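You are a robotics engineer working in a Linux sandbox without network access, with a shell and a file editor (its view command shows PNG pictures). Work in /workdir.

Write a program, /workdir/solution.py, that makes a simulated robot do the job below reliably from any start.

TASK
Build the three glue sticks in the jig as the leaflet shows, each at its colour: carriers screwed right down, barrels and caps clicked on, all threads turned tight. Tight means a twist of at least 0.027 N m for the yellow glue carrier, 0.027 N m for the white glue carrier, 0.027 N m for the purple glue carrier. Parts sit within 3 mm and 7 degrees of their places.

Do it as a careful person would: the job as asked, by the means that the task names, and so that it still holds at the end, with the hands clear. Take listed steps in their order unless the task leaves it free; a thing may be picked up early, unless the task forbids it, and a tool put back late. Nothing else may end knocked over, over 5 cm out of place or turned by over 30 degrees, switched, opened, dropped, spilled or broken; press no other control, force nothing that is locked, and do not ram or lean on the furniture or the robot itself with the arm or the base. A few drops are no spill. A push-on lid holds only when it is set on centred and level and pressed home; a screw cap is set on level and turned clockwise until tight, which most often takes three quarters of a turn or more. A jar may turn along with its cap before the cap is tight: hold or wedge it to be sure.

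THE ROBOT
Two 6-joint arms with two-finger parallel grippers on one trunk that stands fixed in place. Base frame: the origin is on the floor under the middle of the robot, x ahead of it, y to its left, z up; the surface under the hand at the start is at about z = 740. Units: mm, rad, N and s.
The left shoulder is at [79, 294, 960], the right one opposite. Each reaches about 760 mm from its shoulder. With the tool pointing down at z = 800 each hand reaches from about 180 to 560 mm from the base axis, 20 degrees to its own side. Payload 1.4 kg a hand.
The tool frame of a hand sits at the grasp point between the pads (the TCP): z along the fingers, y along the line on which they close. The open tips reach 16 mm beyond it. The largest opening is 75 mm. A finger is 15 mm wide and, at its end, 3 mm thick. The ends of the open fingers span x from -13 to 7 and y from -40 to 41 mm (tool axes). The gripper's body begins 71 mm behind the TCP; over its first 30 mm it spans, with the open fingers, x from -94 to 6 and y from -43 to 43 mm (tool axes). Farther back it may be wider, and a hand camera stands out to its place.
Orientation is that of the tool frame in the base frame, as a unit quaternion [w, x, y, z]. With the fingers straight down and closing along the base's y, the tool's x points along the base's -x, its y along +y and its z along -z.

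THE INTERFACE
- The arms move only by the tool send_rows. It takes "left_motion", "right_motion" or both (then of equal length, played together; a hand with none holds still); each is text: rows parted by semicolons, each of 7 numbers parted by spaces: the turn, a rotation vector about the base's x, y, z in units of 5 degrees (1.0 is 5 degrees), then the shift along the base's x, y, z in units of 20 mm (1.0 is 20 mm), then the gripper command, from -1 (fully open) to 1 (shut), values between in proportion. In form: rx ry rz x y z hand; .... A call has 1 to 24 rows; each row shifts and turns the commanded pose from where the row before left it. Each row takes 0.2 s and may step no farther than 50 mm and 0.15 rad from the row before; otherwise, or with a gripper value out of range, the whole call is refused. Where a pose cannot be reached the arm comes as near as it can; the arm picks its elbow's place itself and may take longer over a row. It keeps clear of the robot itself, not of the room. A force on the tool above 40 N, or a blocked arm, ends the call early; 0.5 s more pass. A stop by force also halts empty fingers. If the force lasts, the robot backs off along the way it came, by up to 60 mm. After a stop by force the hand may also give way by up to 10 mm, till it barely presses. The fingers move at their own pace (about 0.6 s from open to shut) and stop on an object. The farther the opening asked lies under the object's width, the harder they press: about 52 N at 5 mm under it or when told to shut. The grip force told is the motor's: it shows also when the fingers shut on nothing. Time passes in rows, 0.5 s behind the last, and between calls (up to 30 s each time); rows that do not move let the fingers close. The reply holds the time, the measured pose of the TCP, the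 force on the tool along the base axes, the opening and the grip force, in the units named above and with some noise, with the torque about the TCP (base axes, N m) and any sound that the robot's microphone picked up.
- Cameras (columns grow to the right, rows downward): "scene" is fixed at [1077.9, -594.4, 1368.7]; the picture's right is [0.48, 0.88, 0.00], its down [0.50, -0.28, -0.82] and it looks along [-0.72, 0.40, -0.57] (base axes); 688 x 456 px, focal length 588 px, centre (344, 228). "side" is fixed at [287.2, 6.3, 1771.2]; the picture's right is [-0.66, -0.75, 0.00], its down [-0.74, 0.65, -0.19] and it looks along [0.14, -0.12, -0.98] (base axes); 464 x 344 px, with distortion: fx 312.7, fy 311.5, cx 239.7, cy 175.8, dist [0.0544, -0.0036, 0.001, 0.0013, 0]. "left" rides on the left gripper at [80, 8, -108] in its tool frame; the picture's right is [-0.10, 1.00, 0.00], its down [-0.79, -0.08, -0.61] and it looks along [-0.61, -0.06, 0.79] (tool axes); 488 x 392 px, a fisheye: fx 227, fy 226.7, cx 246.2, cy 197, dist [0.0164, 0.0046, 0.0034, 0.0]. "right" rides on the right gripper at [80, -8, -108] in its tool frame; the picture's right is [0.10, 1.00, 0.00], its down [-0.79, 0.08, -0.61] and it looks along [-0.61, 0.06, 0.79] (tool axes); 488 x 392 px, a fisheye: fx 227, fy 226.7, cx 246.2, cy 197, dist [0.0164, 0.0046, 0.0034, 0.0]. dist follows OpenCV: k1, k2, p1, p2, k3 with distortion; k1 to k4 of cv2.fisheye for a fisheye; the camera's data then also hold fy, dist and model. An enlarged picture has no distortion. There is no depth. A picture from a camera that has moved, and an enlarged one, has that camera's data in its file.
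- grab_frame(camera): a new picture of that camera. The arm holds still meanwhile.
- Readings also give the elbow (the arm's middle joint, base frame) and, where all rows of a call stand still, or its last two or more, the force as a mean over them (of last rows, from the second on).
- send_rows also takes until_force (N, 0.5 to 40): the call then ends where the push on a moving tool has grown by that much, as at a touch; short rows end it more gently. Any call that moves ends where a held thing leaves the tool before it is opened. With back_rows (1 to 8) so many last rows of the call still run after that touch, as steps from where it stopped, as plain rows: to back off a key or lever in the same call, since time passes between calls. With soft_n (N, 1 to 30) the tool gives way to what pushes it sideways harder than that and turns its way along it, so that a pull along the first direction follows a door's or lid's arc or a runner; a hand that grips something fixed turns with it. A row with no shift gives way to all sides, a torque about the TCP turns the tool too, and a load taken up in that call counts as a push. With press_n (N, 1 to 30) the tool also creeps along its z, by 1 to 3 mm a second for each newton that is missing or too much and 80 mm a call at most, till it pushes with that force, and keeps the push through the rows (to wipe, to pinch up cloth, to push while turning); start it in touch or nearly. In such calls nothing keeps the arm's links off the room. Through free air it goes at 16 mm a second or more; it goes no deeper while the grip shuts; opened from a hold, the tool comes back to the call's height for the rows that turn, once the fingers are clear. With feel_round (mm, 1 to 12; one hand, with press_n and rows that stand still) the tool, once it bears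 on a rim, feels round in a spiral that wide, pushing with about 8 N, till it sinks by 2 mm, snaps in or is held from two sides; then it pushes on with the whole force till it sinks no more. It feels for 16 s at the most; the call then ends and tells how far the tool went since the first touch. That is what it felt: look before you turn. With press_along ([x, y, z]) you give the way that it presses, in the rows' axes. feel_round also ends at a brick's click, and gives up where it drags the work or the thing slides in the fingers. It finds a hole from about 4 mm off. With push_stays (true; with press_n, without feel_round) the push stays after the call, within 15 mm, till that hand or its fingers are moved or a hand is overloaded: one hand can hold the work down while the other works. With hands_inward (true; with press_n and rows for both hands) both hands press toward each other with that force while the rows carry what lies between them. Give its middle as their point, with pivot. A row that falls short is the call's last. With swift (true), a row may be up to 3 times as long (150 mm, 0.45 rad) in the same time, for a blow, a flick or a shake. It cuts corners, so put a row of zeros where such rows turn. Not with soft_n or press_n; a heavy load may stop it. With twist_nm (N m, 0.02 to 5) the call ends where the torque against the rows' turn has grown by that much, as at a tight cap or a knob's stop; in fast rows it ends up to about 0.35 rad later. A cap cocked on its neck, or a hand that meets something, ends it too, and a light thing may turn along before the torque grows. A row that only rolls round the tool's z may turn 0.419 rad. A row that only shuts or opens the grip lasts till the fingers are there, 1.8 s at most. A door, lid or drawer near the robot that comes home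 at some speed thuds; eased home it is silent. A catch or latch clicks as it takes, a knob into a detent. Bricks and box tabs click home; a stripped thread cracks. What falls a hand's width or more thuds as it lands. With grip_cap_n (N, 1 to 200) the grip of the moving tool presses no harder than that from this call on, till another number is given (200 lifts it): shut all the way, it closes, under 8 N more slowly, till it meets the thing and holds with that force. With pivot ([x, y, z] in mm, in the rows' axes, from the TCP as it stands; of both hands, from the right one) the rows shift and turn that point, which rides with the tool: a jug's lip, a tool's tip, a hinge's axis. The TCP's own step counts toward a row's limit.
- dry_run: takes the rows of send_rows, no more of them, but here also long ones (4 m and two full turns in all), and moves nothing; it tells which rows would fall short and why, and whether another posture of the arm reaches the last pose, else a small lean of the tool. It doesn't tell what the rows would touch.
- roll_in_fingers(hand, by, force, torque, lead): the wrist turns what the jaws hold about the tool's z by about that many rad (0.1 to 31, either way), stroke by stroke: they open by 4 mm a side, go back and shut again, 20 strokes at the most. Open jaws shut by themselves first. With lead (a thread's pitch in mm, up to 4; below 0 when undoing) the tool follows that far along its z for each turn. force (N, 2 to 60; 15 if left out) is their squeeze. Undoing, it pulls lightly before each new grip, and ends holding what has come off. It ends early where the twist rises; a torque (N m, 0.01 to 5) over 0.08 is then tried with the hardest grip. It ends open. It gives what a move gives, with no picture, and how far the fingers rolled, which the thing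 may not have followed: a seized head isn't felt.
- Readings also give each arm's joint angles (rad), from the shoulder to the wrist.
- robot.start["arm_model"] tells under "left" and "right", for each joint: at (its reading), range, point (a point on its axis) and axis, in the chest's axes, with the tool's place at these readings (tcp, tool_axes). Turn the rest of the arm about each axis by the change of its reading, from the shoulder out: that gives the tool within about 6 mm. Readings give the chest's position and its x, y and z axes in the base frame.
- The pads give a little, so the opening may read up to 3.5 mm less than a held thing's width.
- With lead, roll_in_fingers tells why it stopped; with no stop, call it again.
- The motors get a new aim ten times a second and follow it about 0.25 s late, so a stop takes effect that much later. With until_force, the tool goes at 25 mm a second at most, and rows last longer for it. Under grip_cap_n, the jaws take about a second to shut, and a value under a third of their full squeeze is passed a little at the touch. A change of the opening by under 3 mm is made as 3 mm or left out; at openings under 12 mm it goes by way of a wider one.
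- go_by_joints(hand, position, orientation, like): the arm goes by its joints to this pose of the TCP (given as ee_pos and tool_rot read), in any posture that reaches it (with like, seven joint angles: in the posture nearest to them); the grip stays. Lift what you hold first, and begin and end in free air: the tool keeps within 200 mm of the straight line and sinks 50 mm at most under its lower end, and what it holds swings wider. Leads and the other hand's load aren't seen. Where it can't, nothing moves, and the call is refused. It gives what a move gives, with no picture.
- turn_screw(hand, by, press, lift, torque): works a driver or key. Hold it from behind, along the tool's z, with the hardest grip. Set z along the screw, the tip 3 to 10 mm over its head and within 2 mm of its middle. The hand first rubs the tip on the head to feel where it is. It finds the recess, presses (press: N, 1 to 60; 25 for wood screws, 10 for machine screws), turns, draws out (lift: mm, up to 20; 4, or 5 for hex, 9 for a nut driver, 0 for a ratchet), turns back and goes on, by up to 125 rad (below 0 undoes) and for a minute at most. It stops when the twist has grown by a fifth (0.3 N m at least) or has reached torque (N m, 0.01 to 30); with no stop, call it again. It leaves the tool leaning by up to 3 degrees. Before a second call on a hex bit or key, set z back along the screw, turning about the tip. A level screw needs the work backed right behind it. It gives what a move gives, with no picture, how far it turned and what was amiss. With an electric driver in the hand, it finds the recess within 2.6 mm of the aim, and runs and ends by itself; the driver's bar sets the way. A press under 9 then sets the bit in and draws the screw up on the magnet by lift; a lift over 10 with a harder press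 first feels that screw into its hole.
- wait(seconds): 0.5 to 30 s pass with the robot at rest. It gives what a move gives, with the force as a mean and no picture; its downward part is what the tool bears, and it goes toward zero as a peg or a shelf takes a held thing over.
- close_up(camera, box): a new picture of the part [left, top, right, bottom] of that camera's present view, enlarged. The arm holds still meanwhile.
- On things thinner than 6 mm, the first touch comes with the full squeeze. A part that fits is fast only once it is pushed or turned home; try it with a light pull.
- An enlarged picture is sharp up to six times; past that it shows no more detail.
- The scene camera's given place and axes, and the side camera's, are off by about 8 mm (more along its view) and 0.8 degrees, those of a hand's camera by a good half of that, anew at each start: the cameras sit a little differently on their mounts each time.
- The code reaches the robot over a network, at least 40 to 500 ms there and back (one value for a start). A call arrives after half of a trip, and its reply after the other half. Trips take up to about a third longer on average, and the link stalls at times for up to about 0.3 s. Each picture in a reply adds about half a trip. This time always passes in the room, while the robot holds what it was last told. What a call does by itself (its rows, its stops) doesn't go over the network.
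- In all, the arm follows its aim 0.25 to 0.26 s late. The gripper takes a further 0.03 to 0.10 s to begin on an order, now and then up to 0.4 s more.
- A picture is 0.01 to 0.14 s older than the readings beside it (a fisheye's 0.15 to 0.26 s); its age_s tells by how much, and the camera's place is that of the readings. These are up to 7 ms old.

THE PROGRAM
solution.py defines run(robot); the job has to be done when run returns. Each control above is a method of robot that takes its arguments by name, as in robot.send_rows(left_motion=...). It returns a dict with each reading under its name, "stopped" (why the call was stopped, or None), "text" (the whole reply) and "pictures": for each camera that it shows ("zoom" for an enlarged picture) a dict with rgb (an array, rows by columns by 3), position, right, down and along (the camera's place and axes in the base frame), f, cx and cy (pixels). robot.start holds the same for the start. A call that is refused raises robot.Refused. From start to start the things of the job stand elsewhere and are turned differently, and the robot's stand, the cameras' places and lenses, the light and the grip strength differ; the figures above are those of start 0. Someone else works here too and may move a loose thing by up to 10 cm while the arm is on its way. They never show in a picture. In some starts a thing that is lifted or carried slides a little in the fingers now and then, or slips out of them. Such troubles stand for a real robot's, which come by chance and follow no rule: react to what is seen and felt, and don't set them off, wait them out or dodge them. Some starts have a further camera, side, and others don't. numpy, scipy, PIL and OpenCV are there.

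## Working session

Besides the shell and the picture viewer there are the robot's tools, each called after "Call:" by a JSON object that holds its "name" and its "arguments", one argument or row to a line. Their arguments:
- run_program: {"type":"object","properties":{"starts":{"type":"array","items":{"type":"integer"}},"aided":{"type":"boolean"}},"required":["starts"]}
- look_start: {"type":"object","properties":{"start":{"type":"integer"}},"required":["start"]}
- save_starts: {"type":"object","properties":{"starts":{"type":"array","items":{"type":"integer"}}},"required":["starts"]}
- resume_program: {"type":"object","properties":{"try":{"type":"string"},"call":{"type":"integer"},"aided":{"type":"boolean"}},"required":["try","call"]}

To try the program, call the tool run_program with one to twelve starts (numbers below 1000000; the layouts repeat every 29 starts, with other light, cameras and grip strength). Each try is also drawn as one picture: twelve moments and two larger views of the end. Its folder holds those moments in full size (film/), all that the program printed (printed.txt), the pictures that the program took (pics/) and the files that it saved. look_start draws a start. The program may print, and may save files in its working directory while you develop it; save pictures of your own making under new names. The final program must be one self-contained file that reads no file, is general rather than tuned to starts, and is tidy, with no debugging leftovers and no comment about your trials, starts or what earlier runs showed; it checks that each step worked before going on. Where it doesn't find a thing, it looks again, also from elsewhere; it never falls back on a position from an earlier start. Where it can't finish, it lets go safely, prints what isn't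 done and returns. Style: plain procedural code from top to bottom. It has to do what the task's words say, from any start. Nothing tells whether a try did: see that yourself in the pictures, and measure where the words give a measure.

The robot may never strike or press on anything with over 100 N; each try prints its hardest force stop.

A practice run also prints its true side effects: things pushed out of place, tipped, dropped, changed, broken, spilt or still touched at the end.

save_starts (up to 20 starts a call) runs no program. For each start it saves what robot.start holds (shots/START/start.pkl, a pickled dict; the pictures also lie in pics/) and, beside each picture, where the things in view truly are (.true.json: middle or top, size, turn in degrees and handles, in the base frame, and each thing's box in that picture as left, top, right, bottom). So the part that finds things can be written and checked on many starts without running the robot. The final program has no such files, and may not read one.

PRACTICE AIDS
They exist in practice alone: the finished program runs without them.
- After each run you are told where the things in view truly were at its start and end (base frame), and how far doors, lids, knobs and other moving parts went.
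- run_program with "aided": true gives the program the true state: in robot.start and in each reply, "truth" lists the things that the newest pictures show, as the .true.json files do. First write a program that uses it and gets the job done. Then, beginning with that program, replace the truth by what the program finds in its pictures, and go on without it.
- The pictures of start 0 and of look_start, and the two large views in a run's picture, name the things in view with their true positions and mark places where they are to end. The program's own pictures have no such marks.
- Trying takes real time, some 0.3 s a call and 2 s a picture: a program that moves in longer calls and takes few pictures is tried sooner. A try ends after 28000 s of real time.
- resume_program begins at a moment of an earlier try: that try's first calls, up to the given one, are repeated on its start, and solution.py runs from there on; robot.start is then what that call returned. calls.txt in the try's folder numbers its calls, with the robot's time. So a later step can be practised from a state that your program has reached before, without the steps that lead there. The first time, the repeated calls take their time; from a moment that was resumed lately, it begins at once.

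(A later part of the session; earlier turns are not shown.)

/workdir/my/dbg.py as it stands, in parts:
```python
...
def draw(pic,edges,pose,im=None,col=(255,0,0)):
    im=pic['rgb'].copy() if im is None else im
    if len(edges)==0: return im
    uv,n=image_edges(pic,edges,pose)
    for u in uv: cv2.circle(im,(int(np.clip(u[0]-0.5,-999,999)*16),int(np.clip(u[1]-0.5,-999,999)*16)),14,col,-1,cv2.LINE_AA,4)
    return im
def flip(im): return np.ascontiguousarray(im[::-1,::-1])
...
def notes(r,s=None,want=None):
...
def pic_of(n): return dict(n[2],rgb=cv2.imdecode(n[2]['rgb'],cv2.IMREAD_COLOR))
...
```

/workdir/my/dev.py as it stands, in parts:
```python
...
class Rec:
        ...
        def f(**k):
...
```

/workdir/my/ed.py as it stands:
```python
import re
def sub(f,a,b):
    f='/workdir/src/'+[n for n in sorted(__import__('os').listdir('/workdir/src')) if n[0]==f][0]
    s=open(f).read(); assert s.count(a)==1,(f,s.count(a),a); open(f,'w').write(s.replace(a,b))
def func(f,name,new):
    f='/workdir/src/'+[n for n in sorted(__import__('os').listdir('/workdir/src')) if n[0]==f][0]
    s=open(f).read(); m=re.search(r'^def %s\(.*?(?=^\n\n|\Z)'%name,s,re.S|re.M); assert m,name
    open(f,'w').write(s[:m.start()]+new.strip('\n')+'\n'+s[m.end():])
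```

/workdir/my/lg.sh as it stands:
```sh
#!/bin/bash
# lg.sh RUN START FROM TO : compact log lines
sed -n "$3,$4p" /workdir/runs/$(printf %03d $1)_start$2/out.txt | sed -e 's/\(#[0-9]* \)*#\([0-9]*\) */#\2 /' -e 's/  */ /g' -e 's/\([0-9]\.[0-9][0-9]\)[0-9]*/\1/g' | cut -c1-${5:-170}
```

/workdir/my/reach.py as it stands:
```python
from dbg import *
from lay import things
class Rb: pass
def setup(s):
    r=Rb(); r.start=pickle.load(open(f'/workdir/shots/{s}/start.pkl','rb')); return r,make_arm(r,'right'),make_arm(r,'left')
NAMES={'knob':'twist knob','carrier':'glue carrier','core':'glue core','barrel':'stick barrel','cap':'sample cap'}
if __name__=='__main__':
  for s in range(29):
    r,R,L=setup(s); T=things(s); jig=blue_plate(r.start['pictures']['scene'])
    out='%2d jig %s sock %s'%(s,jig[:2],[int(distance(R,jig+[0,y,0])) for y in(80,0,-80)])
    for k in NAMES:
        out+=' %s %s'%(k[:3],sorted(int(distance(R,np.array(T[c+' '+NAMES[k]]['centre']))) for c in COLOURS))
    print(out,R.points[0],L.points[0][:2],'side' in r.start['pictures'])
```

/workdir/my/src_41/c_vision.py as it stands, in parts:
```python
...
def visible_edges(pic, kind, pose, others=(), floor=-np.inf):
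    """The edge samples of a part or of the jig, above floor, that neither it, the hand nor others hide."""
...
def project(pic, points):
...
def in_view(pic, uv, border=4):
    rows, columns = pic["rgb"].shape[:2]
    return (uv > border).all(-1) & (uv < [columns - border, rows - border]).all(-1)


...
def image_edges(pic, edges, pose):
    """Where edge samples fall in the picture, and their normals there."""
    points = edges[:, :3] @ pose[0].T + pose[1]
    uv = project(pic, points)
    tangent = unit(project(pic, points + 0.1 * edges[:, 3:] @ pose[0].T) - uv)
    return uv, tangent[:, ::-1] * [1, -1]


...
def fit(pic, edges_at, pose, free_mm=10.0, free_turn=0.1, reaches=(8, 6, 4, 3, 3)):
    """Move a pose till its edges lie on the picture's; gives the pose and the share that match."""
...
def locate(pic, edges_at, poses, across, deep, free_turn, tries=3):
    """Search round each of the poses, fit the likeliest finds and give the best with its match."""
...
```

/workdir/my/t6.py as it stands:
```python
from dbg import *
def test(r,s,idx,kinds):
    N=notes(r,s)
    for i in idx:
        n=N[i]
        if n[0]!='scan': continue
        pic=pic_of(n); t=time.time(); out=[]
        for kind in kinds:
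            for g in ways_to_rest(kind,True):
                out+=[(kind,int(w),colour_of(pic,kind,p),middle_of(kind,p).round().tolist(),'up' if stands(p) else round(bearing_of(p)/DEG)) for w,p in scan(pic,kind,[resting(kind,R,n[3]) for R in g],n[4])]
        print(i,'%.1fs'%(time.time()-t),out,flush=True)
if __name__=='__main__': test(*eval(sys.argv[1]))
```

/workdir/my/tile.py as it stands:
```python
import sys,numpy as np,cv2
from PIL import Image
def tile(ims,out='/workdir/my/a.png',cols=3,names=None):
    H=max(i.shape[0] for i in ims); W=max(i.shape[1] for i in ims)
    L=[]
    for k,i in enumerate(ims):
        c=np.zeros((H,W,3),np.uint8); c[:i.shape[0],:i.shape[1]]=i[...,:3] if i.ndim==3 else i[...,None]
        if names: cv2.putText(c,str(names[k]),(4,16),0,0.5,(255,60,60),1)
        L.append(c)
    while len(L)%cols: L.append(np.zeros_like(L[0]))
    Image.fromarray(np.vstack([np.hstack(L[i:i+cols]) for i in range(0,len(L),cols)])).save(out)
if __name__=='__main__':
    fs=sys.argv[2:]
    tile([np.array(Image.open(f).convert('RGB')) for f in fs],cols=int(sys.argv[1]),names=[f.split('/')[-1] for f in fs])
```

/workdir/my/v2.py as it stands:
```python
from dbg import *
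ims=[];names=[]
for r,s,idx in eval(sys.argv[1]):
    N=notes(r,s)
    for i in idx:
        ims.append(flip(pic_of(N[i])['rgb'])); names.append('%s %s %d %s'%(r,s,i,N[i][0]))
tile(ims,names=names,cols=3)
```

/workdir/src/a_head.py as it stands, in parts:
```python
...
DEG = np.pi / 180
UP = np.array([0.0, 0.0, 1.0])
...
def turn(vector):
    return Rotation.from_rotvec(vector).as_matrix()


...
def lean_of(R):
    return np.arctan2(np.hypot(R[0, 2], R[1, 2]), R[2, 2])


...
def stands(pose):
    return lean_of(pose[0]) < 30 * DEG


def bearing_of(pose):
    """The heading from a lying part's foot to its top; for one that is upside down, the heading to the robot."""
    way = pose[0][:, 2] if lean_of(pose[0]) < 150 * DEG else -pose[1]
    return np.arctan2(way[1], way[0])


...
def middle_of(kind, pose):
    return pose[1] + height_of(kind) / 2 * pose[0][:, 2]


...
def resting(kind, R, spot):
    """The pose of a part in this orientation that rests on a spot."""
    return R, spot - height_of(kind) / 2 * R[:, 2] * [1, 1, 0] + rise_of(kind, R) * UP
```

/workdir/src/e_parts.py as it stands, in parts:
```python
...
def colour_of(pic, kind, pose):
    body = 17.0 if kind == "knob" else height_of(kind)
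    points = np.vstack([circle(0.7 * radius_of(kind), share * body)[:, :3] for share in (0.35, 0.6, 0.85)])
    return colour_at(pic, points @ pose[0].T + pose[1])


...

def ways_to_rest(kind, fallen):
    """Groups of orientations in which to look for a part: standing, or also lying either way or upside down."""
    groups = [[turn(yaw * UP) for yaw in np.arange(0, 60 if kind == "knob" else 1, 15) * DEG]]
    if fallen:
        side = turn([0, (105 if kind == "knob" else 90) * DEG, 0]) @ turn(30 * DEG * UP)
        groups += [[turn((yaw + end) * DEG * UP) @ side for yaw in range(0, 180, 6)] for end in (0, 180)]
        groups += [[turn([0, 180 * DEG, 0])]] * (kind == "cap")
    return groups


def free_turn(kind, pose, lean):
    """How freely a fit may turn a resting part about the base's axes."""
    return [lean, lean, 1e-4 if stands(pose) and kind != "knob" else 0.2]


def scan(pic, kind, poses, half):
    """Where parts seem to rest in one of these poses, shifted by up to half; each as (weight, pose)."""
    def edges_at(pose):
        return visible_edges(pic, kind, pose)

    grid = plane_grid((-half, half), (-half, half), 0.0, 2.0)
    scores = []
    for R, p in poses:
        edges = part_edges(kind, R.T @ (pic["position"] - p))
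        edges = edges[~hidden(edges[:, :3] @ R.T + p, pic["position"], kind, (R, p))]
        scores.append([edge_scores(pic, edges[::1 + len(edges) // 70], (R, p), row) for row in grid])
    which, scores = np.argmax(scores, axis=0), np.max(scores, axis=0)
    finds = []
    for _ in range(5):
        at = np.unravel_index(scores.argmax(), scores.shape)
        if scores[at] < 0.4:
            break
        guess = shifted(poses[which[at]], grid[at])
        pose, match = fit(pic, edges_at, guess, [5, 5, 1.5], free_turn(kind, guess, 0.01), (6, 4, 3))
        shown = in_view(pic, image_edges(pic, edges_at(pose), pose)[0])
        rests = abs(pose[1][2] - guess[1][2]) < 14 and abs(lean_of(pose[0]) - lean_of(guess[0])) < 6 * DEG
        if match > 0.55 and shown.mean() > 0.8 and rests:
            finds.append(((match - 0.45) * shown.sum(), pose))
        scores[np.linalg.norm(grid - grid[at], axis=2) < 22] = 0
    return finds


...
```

```bash
cd /workdir && bash my/lg.sh 42 9 133 146 200; echo; bash my/lg.sh 42 9 403 406 250; bash my/lg.sh 42 9 471 479 200; echo; bash my/lg.sh 42 3 423 430 200; echo; bash my/lg.sh 42 5 484 520 170
```

```text
 start [ 0.04 -0.13 -0.62]
#147 free carrier [-0.06 0.19 19.69] lean [0.16 0.18] m 0.95 0.80
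INSTALLED carrier yellow True 19.69
CHECKPOINT carrier_white call 318
== plan carrier white right [20. 64.46 26.75 20. ] [ 455.06 -100.77 773.53] t 553.4
#148 seen right [('carrier', 'white', 39, [294.0, 195.0, 743.0])]
#149 gauge carrier [290.72 188.77 752.41] ax [-0.11 -0.09] yaw 0.0 0.26
!! not gripped
#158 seen right [('carrier', 'purple', 48, [305.0, 273.0, 743.0]), ('carrier', 'white', 48, [314.0, 125.0, 743.0]), ('core', 'purple', 79, [456.0, 178.0, 745.0]), ('core', 'white', 76, [465.0, 254.0, 
== plan carrier white right [15. 59.11 26.75 15. ] [ 455.06 -100.77 773.53] t 566.4
#159 seen right [('carrier', 'white', 45, [311.0, 122.0, 743.0])]
#160 gauge carrier [309.6 120.05 746.35] ax [-0.2 -0.23] yaw 0.0 0.79
#161 gauge carrier [307.22 121.49 746.58] ax [-0.32 -0.41] yaw 0.0 0.78
gripped carrier white held [ 2.69 0. 20.99] ax [-14.49 0. ] yaw -59.1 y 0.67 opening 23.8

!! lost cap white [ 452.15 -100.94 903.64] 0.4
#454 seen right [('cap', 'white', 52, [642.0, -114.0, 758.0, 99])]
!! no plan
CHECKPOINT cap_purple call 919
CHECKPOINT cap_white call 1056
== plan cap white right [15. 14.38 26.85 15. ] [455.67 -99.61 836.62] t 1831.9
#549 seen right [('cap', 'white', 62, [385.0, -214.0, 741.0])]
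#550 gauge cap [ 385.12 -213.1 739.78] ax [-0.16 0.09] yaw 0.0 0.87
#551 gauge cap [ 383.74 -215.01 738.34] ax [0.12 0.2 ] yaw 0.0 0.90
gripped cap white held [37.09 -0. 21.71] ax [-22.06 0. ] yaw -14.8 y -5.51 opening 24.2
!! not gripped
#560 seen right [('cap', 'white', 59, [385.0, -215.0, 741.0])]
== plan cap white right [15. 14.64 26.85 15. ] [455.67 -99.61 836.62] t 1852.9

#442 seen right [('cap', 'white', 83, [375.0, -241.0, 771.0, 147])]
== plan cap white right [ 45. 327.28 -55.78 -45. ] [411.22 -78.54 760.73] t 1431.5
#443 seen right [('cap', 'white', 78, [373.0, -241.0, 740.0])]
== plan cap white right [15. 10.68 -0.43 15. ] [ 512.09 -303.31 836.73] t 1453.2
#444 seen right [('cap', 'white', 82, [372.0, -240.0, 770.0, 147])]
== plan cap white right [ 45. 327.19 -55.78 -45. ] [411.16 -78.59 760.81] t 1457.8
#445 seen right [('cap', 'white', 76, [373.0, -240.0, 741.0])]
== plan cap white right [15. 10.86 -0.43 15. ] [ 512.09 -303.31 836.73] t 1462.5

== plan carrier yellow right [15. 51.29 31.65 15. ] [422.13 -76.59 772.7 ] t 2294.6
#516 seen right [('carrier', 'yellow', 48, [369.0, 82.0, 743.0])]
#517 gauge carrier [367.97 80.07 745.81] ax [-0.07 -0.25] yaw -0.0 0.87
#518 gauge carrier [368.16 80.49 744.89] ax [-0.09 -0.42] yaw -0.0 0.80
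gripped carrier yellow held [ 2.27 0. 21.01] ax [-14.83 -0. ] yaw -51.1 y 0.13 opening 23.8
#519 lifted [ 0.63 0.14 19.2 ] ax [-14.53 -0.16] yaw -49.9 0.93
#520 lifted [ 0.71 0.08 19.12] ax [-14.32 -0.2 ] yaw -49.5 0.92
#522 sight [ 1.73 0.04 75.71] lean [-0.4 -0.31] yaw -19.2 m 1.00 0.95 held [ 0.51 0.14 19.46] F [-0.8 0.1 0.9]
#524 sight [-0.23 -0.17 69.76] lean [-0.52 -0.48] yaw -19.1 m 0.99 0.95 held [ 0.44 0.09 19.55] F [-0.3 -0.8 0.9]
#526 sight [-0.47 -0.2 65.71] lean [-0.54 -0.53] yaw -19.2 m 0.99 0.98 held [ 0.45 0.13 19.55] F [ 0. -0.8 0.7]
#528 sight [ 0.03 0.11 62.54] lean [-0.46 -0.56] yaw -19.1 m 0.97 0.97 held [ 0.35 0.15 19.68] F [-1.8 -1.8 0.3]
#530 sight [ 0.25 0.36 54.4 ] lean [-0.51 -0.62] yaw -19.1 m 0.97 0.95 held [ 0.45 0.18 19.52] F [-2.1 -2.3 0.5]
#532 sight [ 0.32 0.49 44.58] lean [ 0.15 -0.23] yaw -19.2 m 0.97 0.92 held [ 0.47 0.17 19.52] F [-2.2 -1.4 1.2]
strokes 14.99 [ 95.79 -32.21]
#535 free carrier [-0.45 -0.44 44.58] lean [-0.06 -0.2 ] m 0.81 0.96
#537 free carrier [-0.45 -0.43 44.64] lean [-0.1 -0.09] m 0.85 0.93
INSTALLED carrier yellow False 44.63
!! grip again carrier yellow 44.63
#538 gauge carrier [420.63 -76.08 797.47] ax [-0.02 -0.1 ] yaw -0.1 0.82
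#539 gauge carrier [420.59 -75.87 796.88] ax [-0.1 -0.14] yaw -0.1 0.81
gripped carrier yellow held [ 2.27 -0. 21.03] ax [-14.95 -0. ] yaw -31.6 y -0.28 opening 23.4
#541 sight [-0.06 0.4 44.04] lean [-0.36 0. ] yaw 0.0 m 0.97 0.97 held [ 0.73 0.05 20.41] F [0.1 0.3 0.9]
strokes 14.99 [ 95.76 -32.24]
#544 free carrier [-0.65 -1.55 46.46] lean [-0.13 -0.23] m 0.71 0.94
#546 free carrier [-0.35 0.02 44.57] lean [-0.09 -0.09] m 0.85 0.92
INSTALLED carrier yellow False 44.56
!! grip again carrier yellow 44.56
#547 gauge carrier [420.97 -75.91 796.84] ax [-0.06 -0.16] yaw -0.2 0.86
#548 gauge carrier [421.05 -75.53 796.46] ax [-0.08 -0.27] yaw -0.2 0.74
gripped carrier yellow held [ 2.86 -0. 20.37] ax [-14.78 -0. ] yaw -31.8 y -0.59 opening 23.4
#550 sight [-0.4 1.42 45.15] lean [-0.96 0.24] yaw -0.2 m 0.97 0.95 held [ 0.72 -0.02 18.95] F [0.8 1.1 0.6]
strokes 14.99 [ 95.66 -32.34]
#552 free carrier [-0.69 -6.39 51.9 ] lean [-0.12 -0.28] m 1.00 0.97
#554 free carrier [-0.25 -1.75 46.59] lean [-0.1 -0.21] m 0.87 0.94
#556 free carrier [-0.19 -0.02 44.58] lean [-0.1 -0.11] m 0.85 0.93
INSTALLED carrier yellow False 44.58
!! grip again carrier yellow 44.58
```

```bash
cd /workdir && grep -E "^  \[(10[6-7][0-9]) " runs/042_start9/calls_full.txt | cut -c1-170 | head -12; cd my; python3 t6.py "(42,3,range(442,446),['cap'])"; python3 t6.py "(42,9,[549,560],['cap'])"; python3 v2.py "[(42,3,[443,444]),(42,9,[549,551]),(42,10,[51,52])]"; bash lg.sh 42 10 49 62 200
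```

```text
  [1061 1843s] send_rows r {} [409.5, -205.9, 784.5] F [-3.7, -0.5, 7.1] T [0.17, -0.42, 0.0] op 55.0 0.3  
  [1063 1845s] send_rows r {} [426.3, -199.0, 779.7] F [-1.7, 0.0, 18.0] T [0.35, -0.84, 0.07] op 55.4 1.2  
  [1064 1847s] send_rows r {'grip_cap_n': 35} [428.1, -202.4, 778.9] F [-1.5, 0.2, 18.7] T [0.35, -0.72, 0.01] op 24.2 35.2  
  [1065 1848s] send_rows r {} [428.2, -201.6, 779.5] F [-0.7, 0.0, 15.8] T [0.35, -0.7, 0.04] op 24.2 35.4  
  [1066 1849s] send_rows r {} [428.6, -202.2, 779.1] F [-1.9, 0.1, 16.9] T [0.35, -0.8, 0.04] op 55.4 0.3  
  [1067 1853s] send_rows r {} [322.1, -233.0, 1009.7] F [-0.1, -0.2, 0.2] T [0.03, -0.01, 0.01] op 74.9 0.0  
  [1077 1875s] send_rows r {} [399.8, -212.2, 906.8] F [-2.3, -0.9, -1.1] T [-0.02, 0.0, -0.02] op 54.2 0.1  
  [1079 1879s] send_rows r {} [400.1, -211.3, 802.1] F [0.6, 0.9, 1.2] T [-0.02, -0.03, 0.0] op 54.2 0.2  
442 2.0s [('cap', 44, 'yellow', [560.0, -196.0, 757.0], 'up'), ('cap', 26, 'yellow', [561.0, -194.0, 758.0], 24), ('cap', 22, 'yellow', [562.0, -194.0, 756.0], 161)]
443 1.7s [('cap', 78, 'white', [373.0, -241.0, 755.0], 'up'), ('cap', 21, 'white', [371.0, -238.0, 760.0], -114), ('cap', 22, 'white', [372.0, -240.0, 756.0], 147)]
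444 1.7s [('cap', 71, 'white', [373.0, -239.0, 755.0], 'up'), ('cap', 82, 'white', [372.0, -240.0, 756.0], 147)]
445 1.7s [('cap', 76, 'white', [373.0, -240.0, 755.0], 'up'), ('cap', 21, 'white', [392.0, -251.0, 759.0], 150), ('cap', 31, 'white', [369.0, -239.0, 760.0], 54), ('cap', 25, 'white', [372.0, -237.0, 759.0], -110), ('cap', 76, 'white', [373.0, -240.0, 755.0], 147)]
549 2.0s [('cap', 62, 'white', [385.0, -214.0, 755.0], 'up'), ('cap', 25, None, [454.0, -179.0, 758.0], 118), ('cap', 30, 'purple', [453.0, -179.0, 759.0], -62), ('cap', 36, 'white', [384.0, -214.0, 756.0], 151)]
560 2.1s [('cap', 18, 'white', [528.0, -52.0, 757.0], 'up'), ('cap', 43, 'purple', [500.0, -169.0, 758.0], 106), ('cap', 46, None, [480.0, -137.0, 759.0], 113), ('cap', 23, 'white', [506.0, -70.0, 759.0], -59)]
!! lost knob yellow [ 511.61 -216.3 874.36] 0.0
#55 seen right [('core', 'yellow', 71, [556.0, -81.0, 743.0]), ('knob', 'yellow', 37, [513.0, -73.0, 742.0])]
== plan knob yellow right [ 25. -38.32 0.12 25. ] [ 516.02 -217.11 753.54] t 174.8
#56 seen right [('core', 'yellow', 72, [555.0, -82.0, 745.0]), ('knob', 'yellow', 56, [512.0, -75.0, 744.0])]
== plan knob yellow right [30. 21.95 0.12 30. ] [ 516.02 -217.11 753.54] t 199.1
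#57 seen right [('core', 'yellow', 74, [556.0, -80.0, 745.0]), ('knob', 'yellow', 53, [513.0, -73.0, 745.0])]
#58 gauge knob [510.48 -71.33 746.34] ax [-0.2 -0.42] yaw 22.4 0.84
#59 gauge knob [510.06 -71.35 746.42] ax [-0.19 -0.47] yaw 22.3 0.89
gripped knob yellow held [ 7.31 0. 24.17] ax [-29.63 -0. ] yaw -0.1 y 0.14 opening 25.8
#60 lifted [ 7.26 0.1 23.17] ax [-29.58 -0.19] yaw 0.5 0.92
#61 lifted [ 7.45 0.09 22.99] ax [-29.77 -0.2 ] yaw 0.4 0.91
 [140 226s] send_rows r {} [516.5, -218.0, 798.1] F [0.1, 0.4, 1.6] T [0.01, 0.0, -0.03] op 17.9 0.1 stopped in row 8 (right hand): the held thing left the tool; the commanded pose is now the measured
!! lost knob yellow [ 512.74 -216.31 799.71] 0.0
#70 seen right [('core', 'purple', 17, [577.0, -21.0, 741.0]), ('core', 'yellow', 73, [557.0, -81.0, 744.0])]
```

View /workdir/my/a.png

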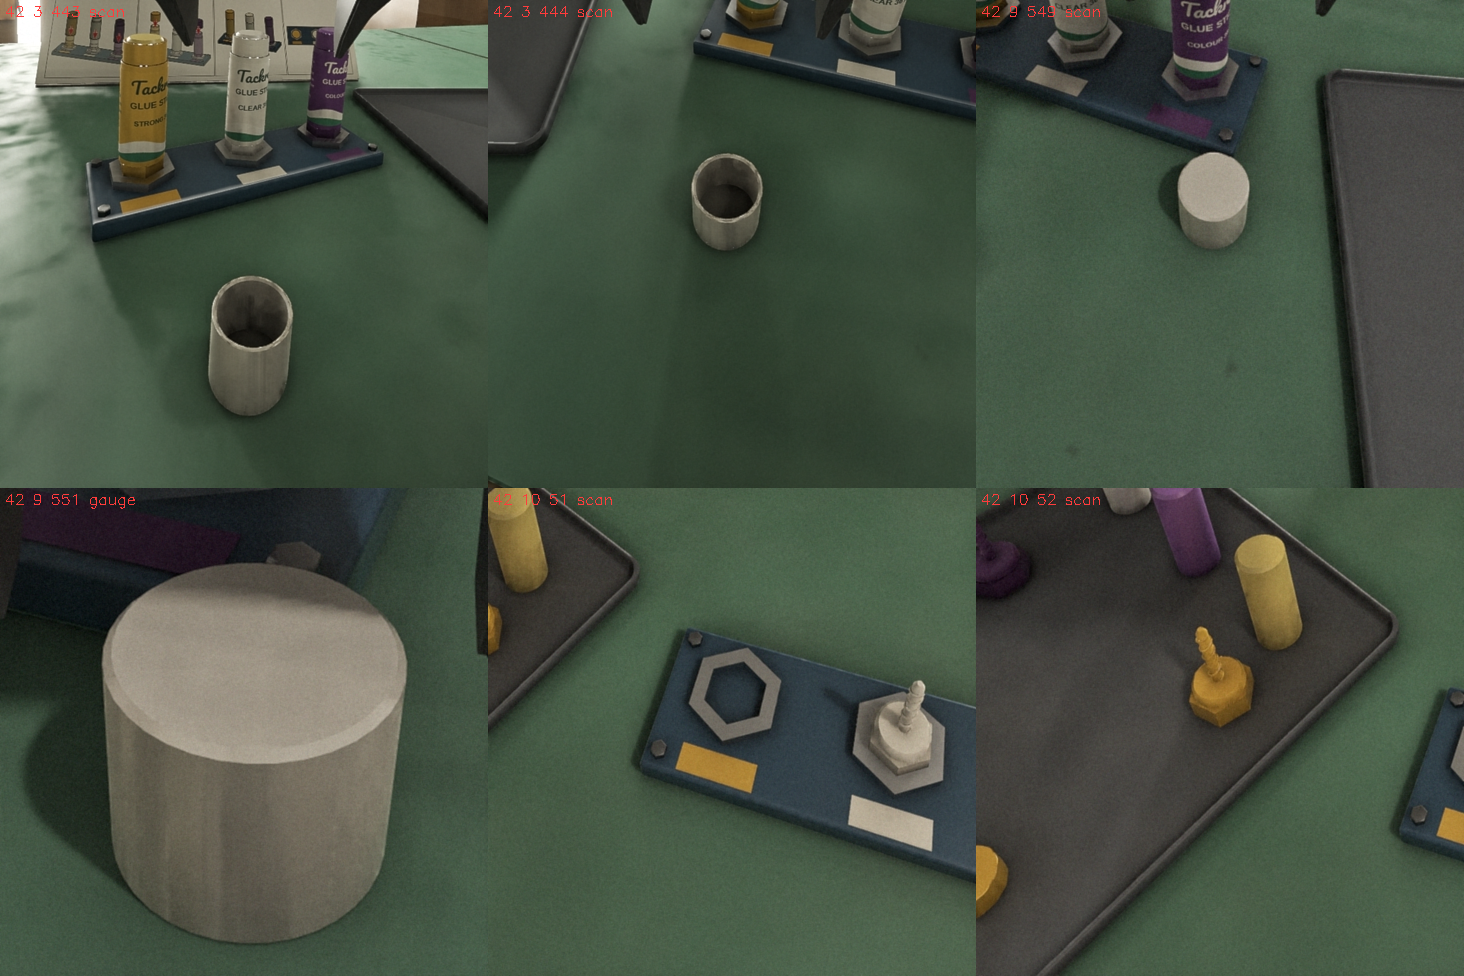

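```bash
cd /workdir/my; bash lg.sh 42 10 60 72 260; bash lg.sh 42 10 373 387 200; python3 v2.py "[(42,10,[60,61,65,66,62,63])]"; grep -E "^  \[(13[3-9]|14[0-2]) " ../runs/042_start10/calls_full.txt | cut -c1-170 
```

```text
 [140 226s] send_rows r {} [516.5, -218.0, 798.1] F [0.1, 0.4, 1.6] T [0.01, 0.0, -0.03] op 17.9 0.1 stopped in row 8 (right hand): the held thing left the tool; the commanded pose is now the measured one stopped in row 8 (right hand): the held thing left the 
!! lost knob yellow [ 512.74 -216.31 799.71] 0.0
#70 seen right [('core', 'purple', 17, [577.0, -21.0, 741.0]), ('core', 'yellow', 73, [557.0, -81.0, 744.0])]
#79 seen right [('carrier', 'purple', 47, [469.0, 124.0, 742.0]), ('carrier', 'white', 50, [439.0, 54.0, 743.0]), ('carrier', 'yellow', 48, [409.0, -16.0, 743.0]), ('core', 'purple', 80, [587.0, -10.0, 744.0]), ('core', 'white', 74, [616.0, 60.0, 744.0]), ('co
#88 seen right [('carrier', 'purple', 44, [468.0, 124.0, 742.0]), ('carrier', 'white', 48, [438.0, 54.0, 743.0]), ('carrier', 'yellow', 48, [408.0, -16.0, 743.0]), ('core', 'purple', 77, [586.0, -10.0, 744.0]), ('core', 'white', 76, [616.0, 60.0, 744.0]), ('co
#97 seen right [('carrier', 'purple', 48, [468.0, 126.0, 742.0]), ('carrier', 'white', 50, [438.0, 56.0, 743.0]), ('carrier', 'yellow', 48, [408.0, -14.0, 743.0]), ('core', 'purple', 77, [586.0, -7.0, 744.0]), ('core', 'white', 78, [616.0, 62.0, 744.0]), ('cor
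#106 seen right [('core', 'yellow', 69, [556.0, -81.0, 743.0])]
#115 seen right [('barrel', 'purple', 113, [542.0, -675.0, 744.0]), ('barrel', 'white', 131, [552.0, -525.0, 743.0]), ('barrel', 'yellow', 129, [547.0, -600.0, 743.0]), ('cap', 'purple', 66, [432.0, -592.0, 743.0]), ('cap', 'white', 53, [438.0, -516.0, 743.0])
#124 seen right [('barrel', 'purple', 106, [541.0, -676.0, 744.0]), ('barrel', 'white', 110, [554.0, -526.0, 742.0]), ('barrel', 'yellow', 130, [546.0, -601.0, 743.0]), ('cap', 'purple', 63, [431.0, -592.0, 743.0]), ('cap', 'white', 57, [437.0, -517.0, 742.0])
#133 seen right [('barrel', 'purple', 107, [542.0, -676.0, 744.0]), ('barrel', 'white', 117, [555.0, -527.0, 742.0]), ('barrel', 'yellow', 128, [547.0, -601.0, 744.0]), ('cap', 'purple', 65, [432.0, -593.0, 743.0]), ('cap', 'yellow', 71, [427.0, -668.0, 744.0]
#142 seen right [('barrel', 'white', 132, [551.0, -524.0, 744.0]), ('cap', 'white', 73, [436.0, -515.0, 743.0])]
CHECKPOINT knob_purple call 232
== plan knob purple left [ 25. -22.64 -39.53 25. ] [481.64 -47.72 743.93] t 424.5
CHECKPOINT knob_yellow call 891
#508 seen right [('core', 'yellow', 73, [557.0, -81.0, 743.0]), ('knob', 'yellow', 15, [525.0, -217.0, 759.0, -6])]
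== plan knob yellow right [ 15. -6.43 -83.56 15. ] [ 413.77 -230.81 758.02] t 1748.6
#509 seen right []
!! gone ('knob', 'yellow')
#518 seen right [('core', 'yellow', 69, [557.0, -81.0, 743.0])]
#527 seen right [('carrier', 'yellow', 48, [410.0, -16.0, 742.0]), ('core', 'yellow', 70, [558.0, -79.0, 743.0])]
#536 seen right [('carrier', 'yellow', 48, [409.0, -16.0, 743.0]), ('core', 'yellow', 71, [556.0, -79.0, 744.0])]
#545 seen right [('carrier', 'yellow', 46, [409.0, -15.0, 743.0]), ('core', 'yellow', 69, [557.0, -78.0, 744.0])]
#554 seen right [('core', 'yellow', 69, [556.0, -81.0, 743.0])]
#563 seen right [('barrel', 'yellow', 126, [549.0, -594.0, 743.0]), ('cap', 'yellow', 69, [427.0, -660.0, 743.0])]
#572 seen right [('barrel', 'yellow', 124, [548.0, -594.0, 743.0]), ('cap', 'yellow', 68, [426.0, -660.0, 743.0])]
#581 seen right [('barrel', 'yellow', 130, [548.0, -595.0, 743.0]), ('cap', 'yellow', 74, [427.0, -661.0, 743.0])]
#590 seen right []
Not done on the yellow stick: knob, carrier, core, barrel, cap.
  [133 214s] send_rows r {} [509.9, -73.6, 772.6] F [-0.7, 0.3, 1.1] T [-0.03, -0.02, 0.0] op 48.2 0.1  
  [134 216s] send_rows r {'grip_cap_n': 25} [510.6, -73.1, 772.1] F [0.5, 0.2, 1.1] T [-0.01, -0.02, -0.02] op 25.8 21.6  
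  [135 217s] send_rows r {} [510.6, -73.1, 772.0] F [1.3, 0.4, 0.6] T [-0.04, 0.03, 0.02] op 25.8 21.4  
  [136 219s] send_rows r {} [508.7, -72.9, 789.2] F [1.1, 0.4, -2.1] T [0.0, -0.05, 0.04] op 25.8 22.3  
  [138 222s] send_rows r {} [515.7, -218.0, 881.6] F [3.4, 0.5, -1.3] T [0.0, 0.04, 0.0] op 25.8 22.0  
  [140 226s] send_rows r {} [516.5, -218.0, 798.1] F [0.1, 0.4, 1.6] T [0.01, 0.0, -0.03] op 17.9 0.1 stopped in row 8 (right hand): the held thing left the tool; the com
  [141 227s] send_rows r {} [517.6, -217.5, 801.4] F [-3.8, -0.7, 7.2] T [0.03, 0.05, -0.05] op 0.0 19.1  
  [142 229s] send_rows r {} [517.1, -217.5, 802.1] F [0.5, 0.3, -0.1] T [-0.03, 0.0, -0.01] op 49.0 0.1  
```

View /workdir/my/a.png

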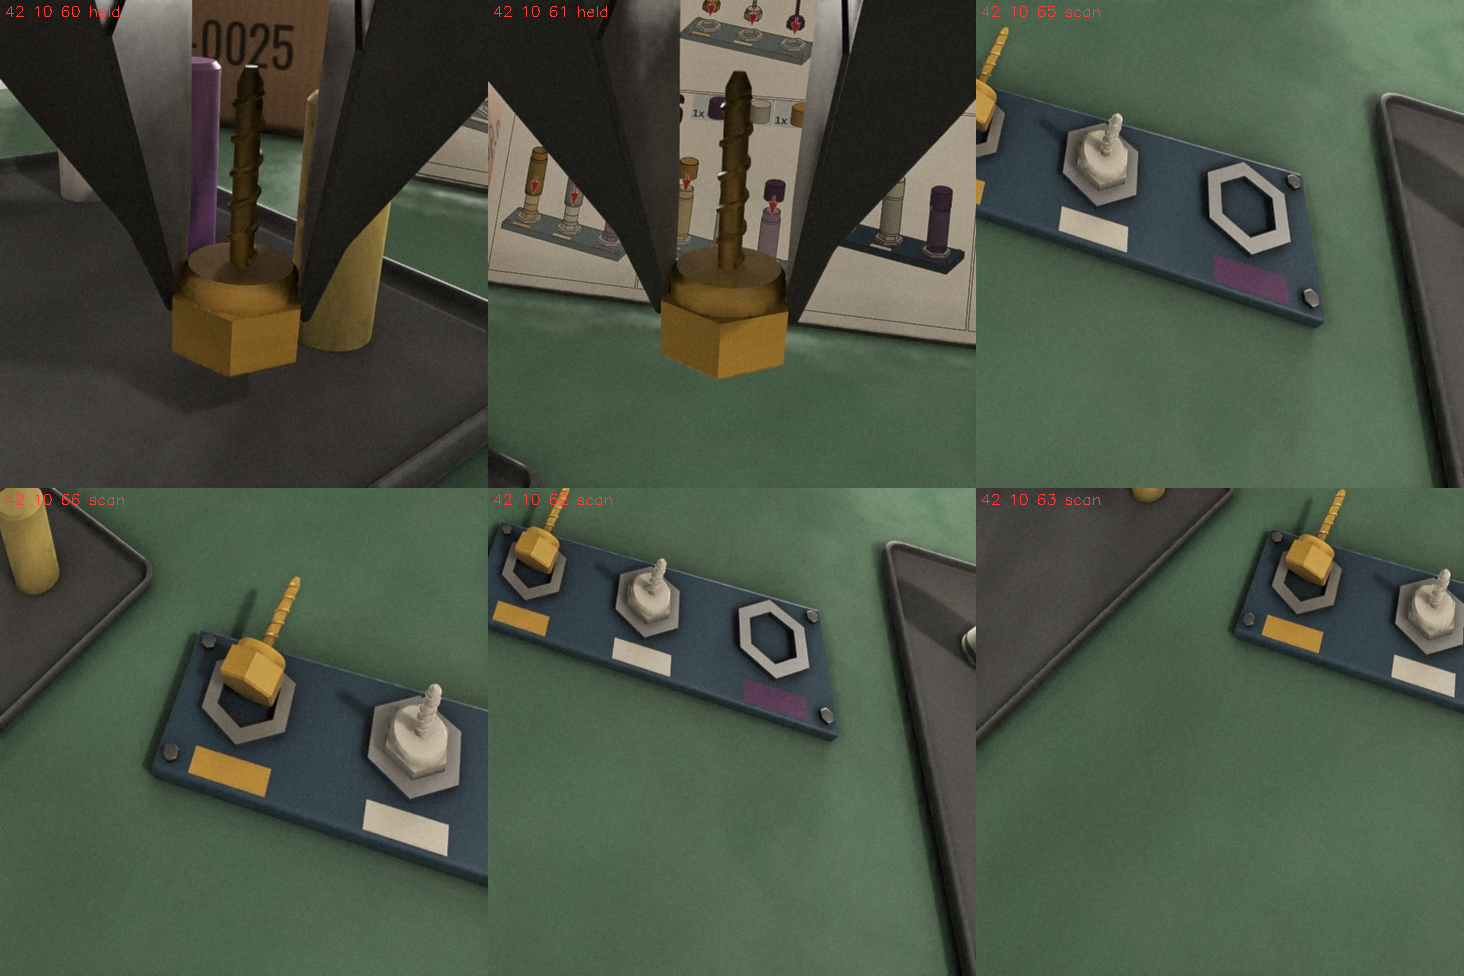

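```bash
cd /workdir/my && python3 pl.py 0 > /tmp/pl0a.txt & cd /workdir/my && python3 pl.py 1 > /tmp/pl1a.txt; wait; cd /workdir/my; cat > x.py <<'E'
from ed import *
func('e','ways_to_rest','''
def ways_to_rest(kind, fallen):
    """Groups of orientations in which to look for a part: standing, or also lying either way or upside down."""
    groups = [[turn(yaw * UP) for yaw in np.arange(0, 60 if kind == "knob" else 1, 15) * DEG]]
    if fallen:
        for lean, end in product((85, 105) if kind == "knob" else (90,), (0, 180)):
            side = turn([0, lean * DEG, 0]) @ turn(30 * DEG * UP)
            groups.append([turn((yaw + end) * DEG * UP) @ side for yaw in range(0, 180, 6)])
        groups += [[turn([0, 180 * DEG, 0])]] * (kind == "cap")
    return groups
''')
func('e','free_turn','''
def free_turn(kind, pose, lean):
    """How freely a fit may turn a resting part about the base's axes."""
    return [lean, lean, 0.2 if kind == "knob" else 1e-4] if stands(pose) else 0.2
''')
sub('e','''        pose, match = fit(pic, edges_at, guess, [5, 5, 1.5], free_turn(kind, guess, 0.01), (6, 4, 3))
        shown = in_view(pic, image_edges(pic, edges_at(pose), pose)[0])
        rests = abs(pose[1][2] - guess[1][2]) < 14 and abs(lean_of(pose[0]) - lean_of(guess[0])) < 6 * DEG
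''','''        slack, reaches = (1, (6, 4, 3)) if stands(guess) else (2.5, (8, 6, 4, 3, 3))
        pose, match = fit(pic, edges_at, guess, slack * np.array([5, 5, 1.5]), free_turn(kind, guess, 0.01), reaches)
        shown = in_view(pic, image_edges(pic, edges_at(pose), pose)[0])
        rests = max(abs(pose[1] - guess[1])[2] / 14, abs(lean_of(pose[0]) - lean_of(guess[0])) / (6 * DEG)) < slack
''')
E
python3 x.py; cat > t9.py <<'E'
from dbg import *
def test(r,s,idx,kinds,least=20):
    N=notes(r,s)
    for i in idx:
        n=N[i]
        if n[0]!='scan': continue
        pic=pic_of(n); t=time.time(); out=[]
        for kind in kinds:
            for g in ways_to_rest(kind,True):
                out+=[(kind,int(w),colour_of(pic,kind,p),middle_of(kind,p).round().astype(int).tolist(),'up' if stands(p) else (round(bearing_of(p)/DEG),round(lean_of(p[0])/DEG))) for w,p in scan(pic,kind,[resting(kind,R,n[3]) for R in g],n[4]) if w>least]
        if out: print(r,s,i,'%.1fs'%(time.time()-t),sorted(out,key=lambda o:-o[1])[:5],flush=True)
if __name__=='__main__':
    for a in eval(sys.argv[1]): test(*a)
E
python3 t9.py "[(42,10,list(range(62,71))+list(range(500,510)),['knob'],10),(41,4,range(21,32),['knob'],10),(41,7,range(58,68),['knob'],10)]"
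```

```text
42 10 66 3.6s [('knob', 26, 'yellow', [549, -222, 763], (-12, 82)), ('knob', 22, None, [526, -221, 759], (93, 85))]
42 10 503 3.6s [('knob', 28, 'white', [527, -387, 759], (-93, 83)), ('knob', 23, None, [531, -292, 752], (-83, 103)), ('knob', 16, 'purple', [522, -381, 772], 'up'), ('knob', 13, 'white', [531, -387, 751], (-83, 106)), ('knob', 13, 'white', [535, -315, 750], (-29, 107))]
42 10 504 3.6s [('knob', 30, 'yellow', [549, -222, 766], (-12, 80)), ('knob', 15, 'yellow', [553, -220, 752], (-7, 105))]
42 10 507 3.2s [('knob', 24, None, [559, -235, 752], (-100, 101))]
42 10 509 2.9s [('knob', 20, None, [562, -212, 756], (79, 87))]
41 4 26 3.4s [('knob', 58, 'white', [425, -97, 757], (-87, 103)), ('knob', 45, 'white', [426, -97, 754], (-90, 97))]
41 4 27 3.4s [('knob', 50, 'white', [425, -97, 758], (-87, 103)), ('knob', 43, 'white', [426, -97, 755], (-90, 96))]
41 4 31 2.6s [('knob', 67, 'white', [422, -97, 762], (-87, 103))]
41 7 60 3.0s [('knob', 62, 'white', [354, -8, 752], (151, 105)), ('knob', 35, 'white', [351, -9, 756], (158, 91)), ('knob', 19, 'white', [394, -26, 757], (-18, 90))]
41 7 67 2.5s [('knob', 71, 'white', [353, -5, 751], (151, 103)), ('knob', 22, 'white', [351, -6, 759], (154, 85))]
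```

```bash
cd /workdir/my && cat > t10.py <<'E'
from dbg import *
N=notes(42,10); ims=[];names=[]
for i in (66,504,509):
    n=N[i]; pic=pic_of(n)
    F=[f for g in ways_to_rest('knob',True) for f in scan(pic,'knob',[resting('knob',R,n[3]) for R in g],n[4])]
    best=[]
    for lean in (70,80,90):
      for roll in (0,15,30,45):
        R=turn(-10*DEG*UP)@turn([0,lean*DEG,0])@turn(roll*DEG*UP)
        g=(R,np.array([547,-222,770.])-30*R[:,2])
        p,m=locate(pic,lambda at:visible_edges(pic,'knob',at),[g],12,10,0.2)
        best.append((m,p))
    m,p=max(best,key=lambda b:b[0]); print(i,m,middle_of('knob',p),lean_of(p[0])/DEG,bearing_of(p)/DEG,p[0][2,:2])
    for q in (max(F,key=lambda f:f[0])[1],p):
        im=draw(pic,visible_edges(pic,'knob',q),q); u=project(pic,middle_of('knob',p)).astype(int); a=np.clip(u-110,0,None)
        ims.append(flip(cv2.resize(im[a[1]:a[1]+220,a[0]:a[0]+220],(440,440)))); names.append(str(i))
tile(ims,names=names,cols=4)
E
python3 t10.py
```

```text
66 0.9161290322580645 [ 543.1  -223.16  776.05] 80.36615079790417 -11.212276024007467 [-0.49  0.86]
504 0.9290322580645162 [ 543.21 -222.97  776.01] 80.38725804540178 -11.069070375292773 [-0.49  0.86]
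509 0.9607843137254902 [ 543.74 -223.27  774.12] 80.98704202470046 -11.440629698606543 [-0.49  0.86]
```

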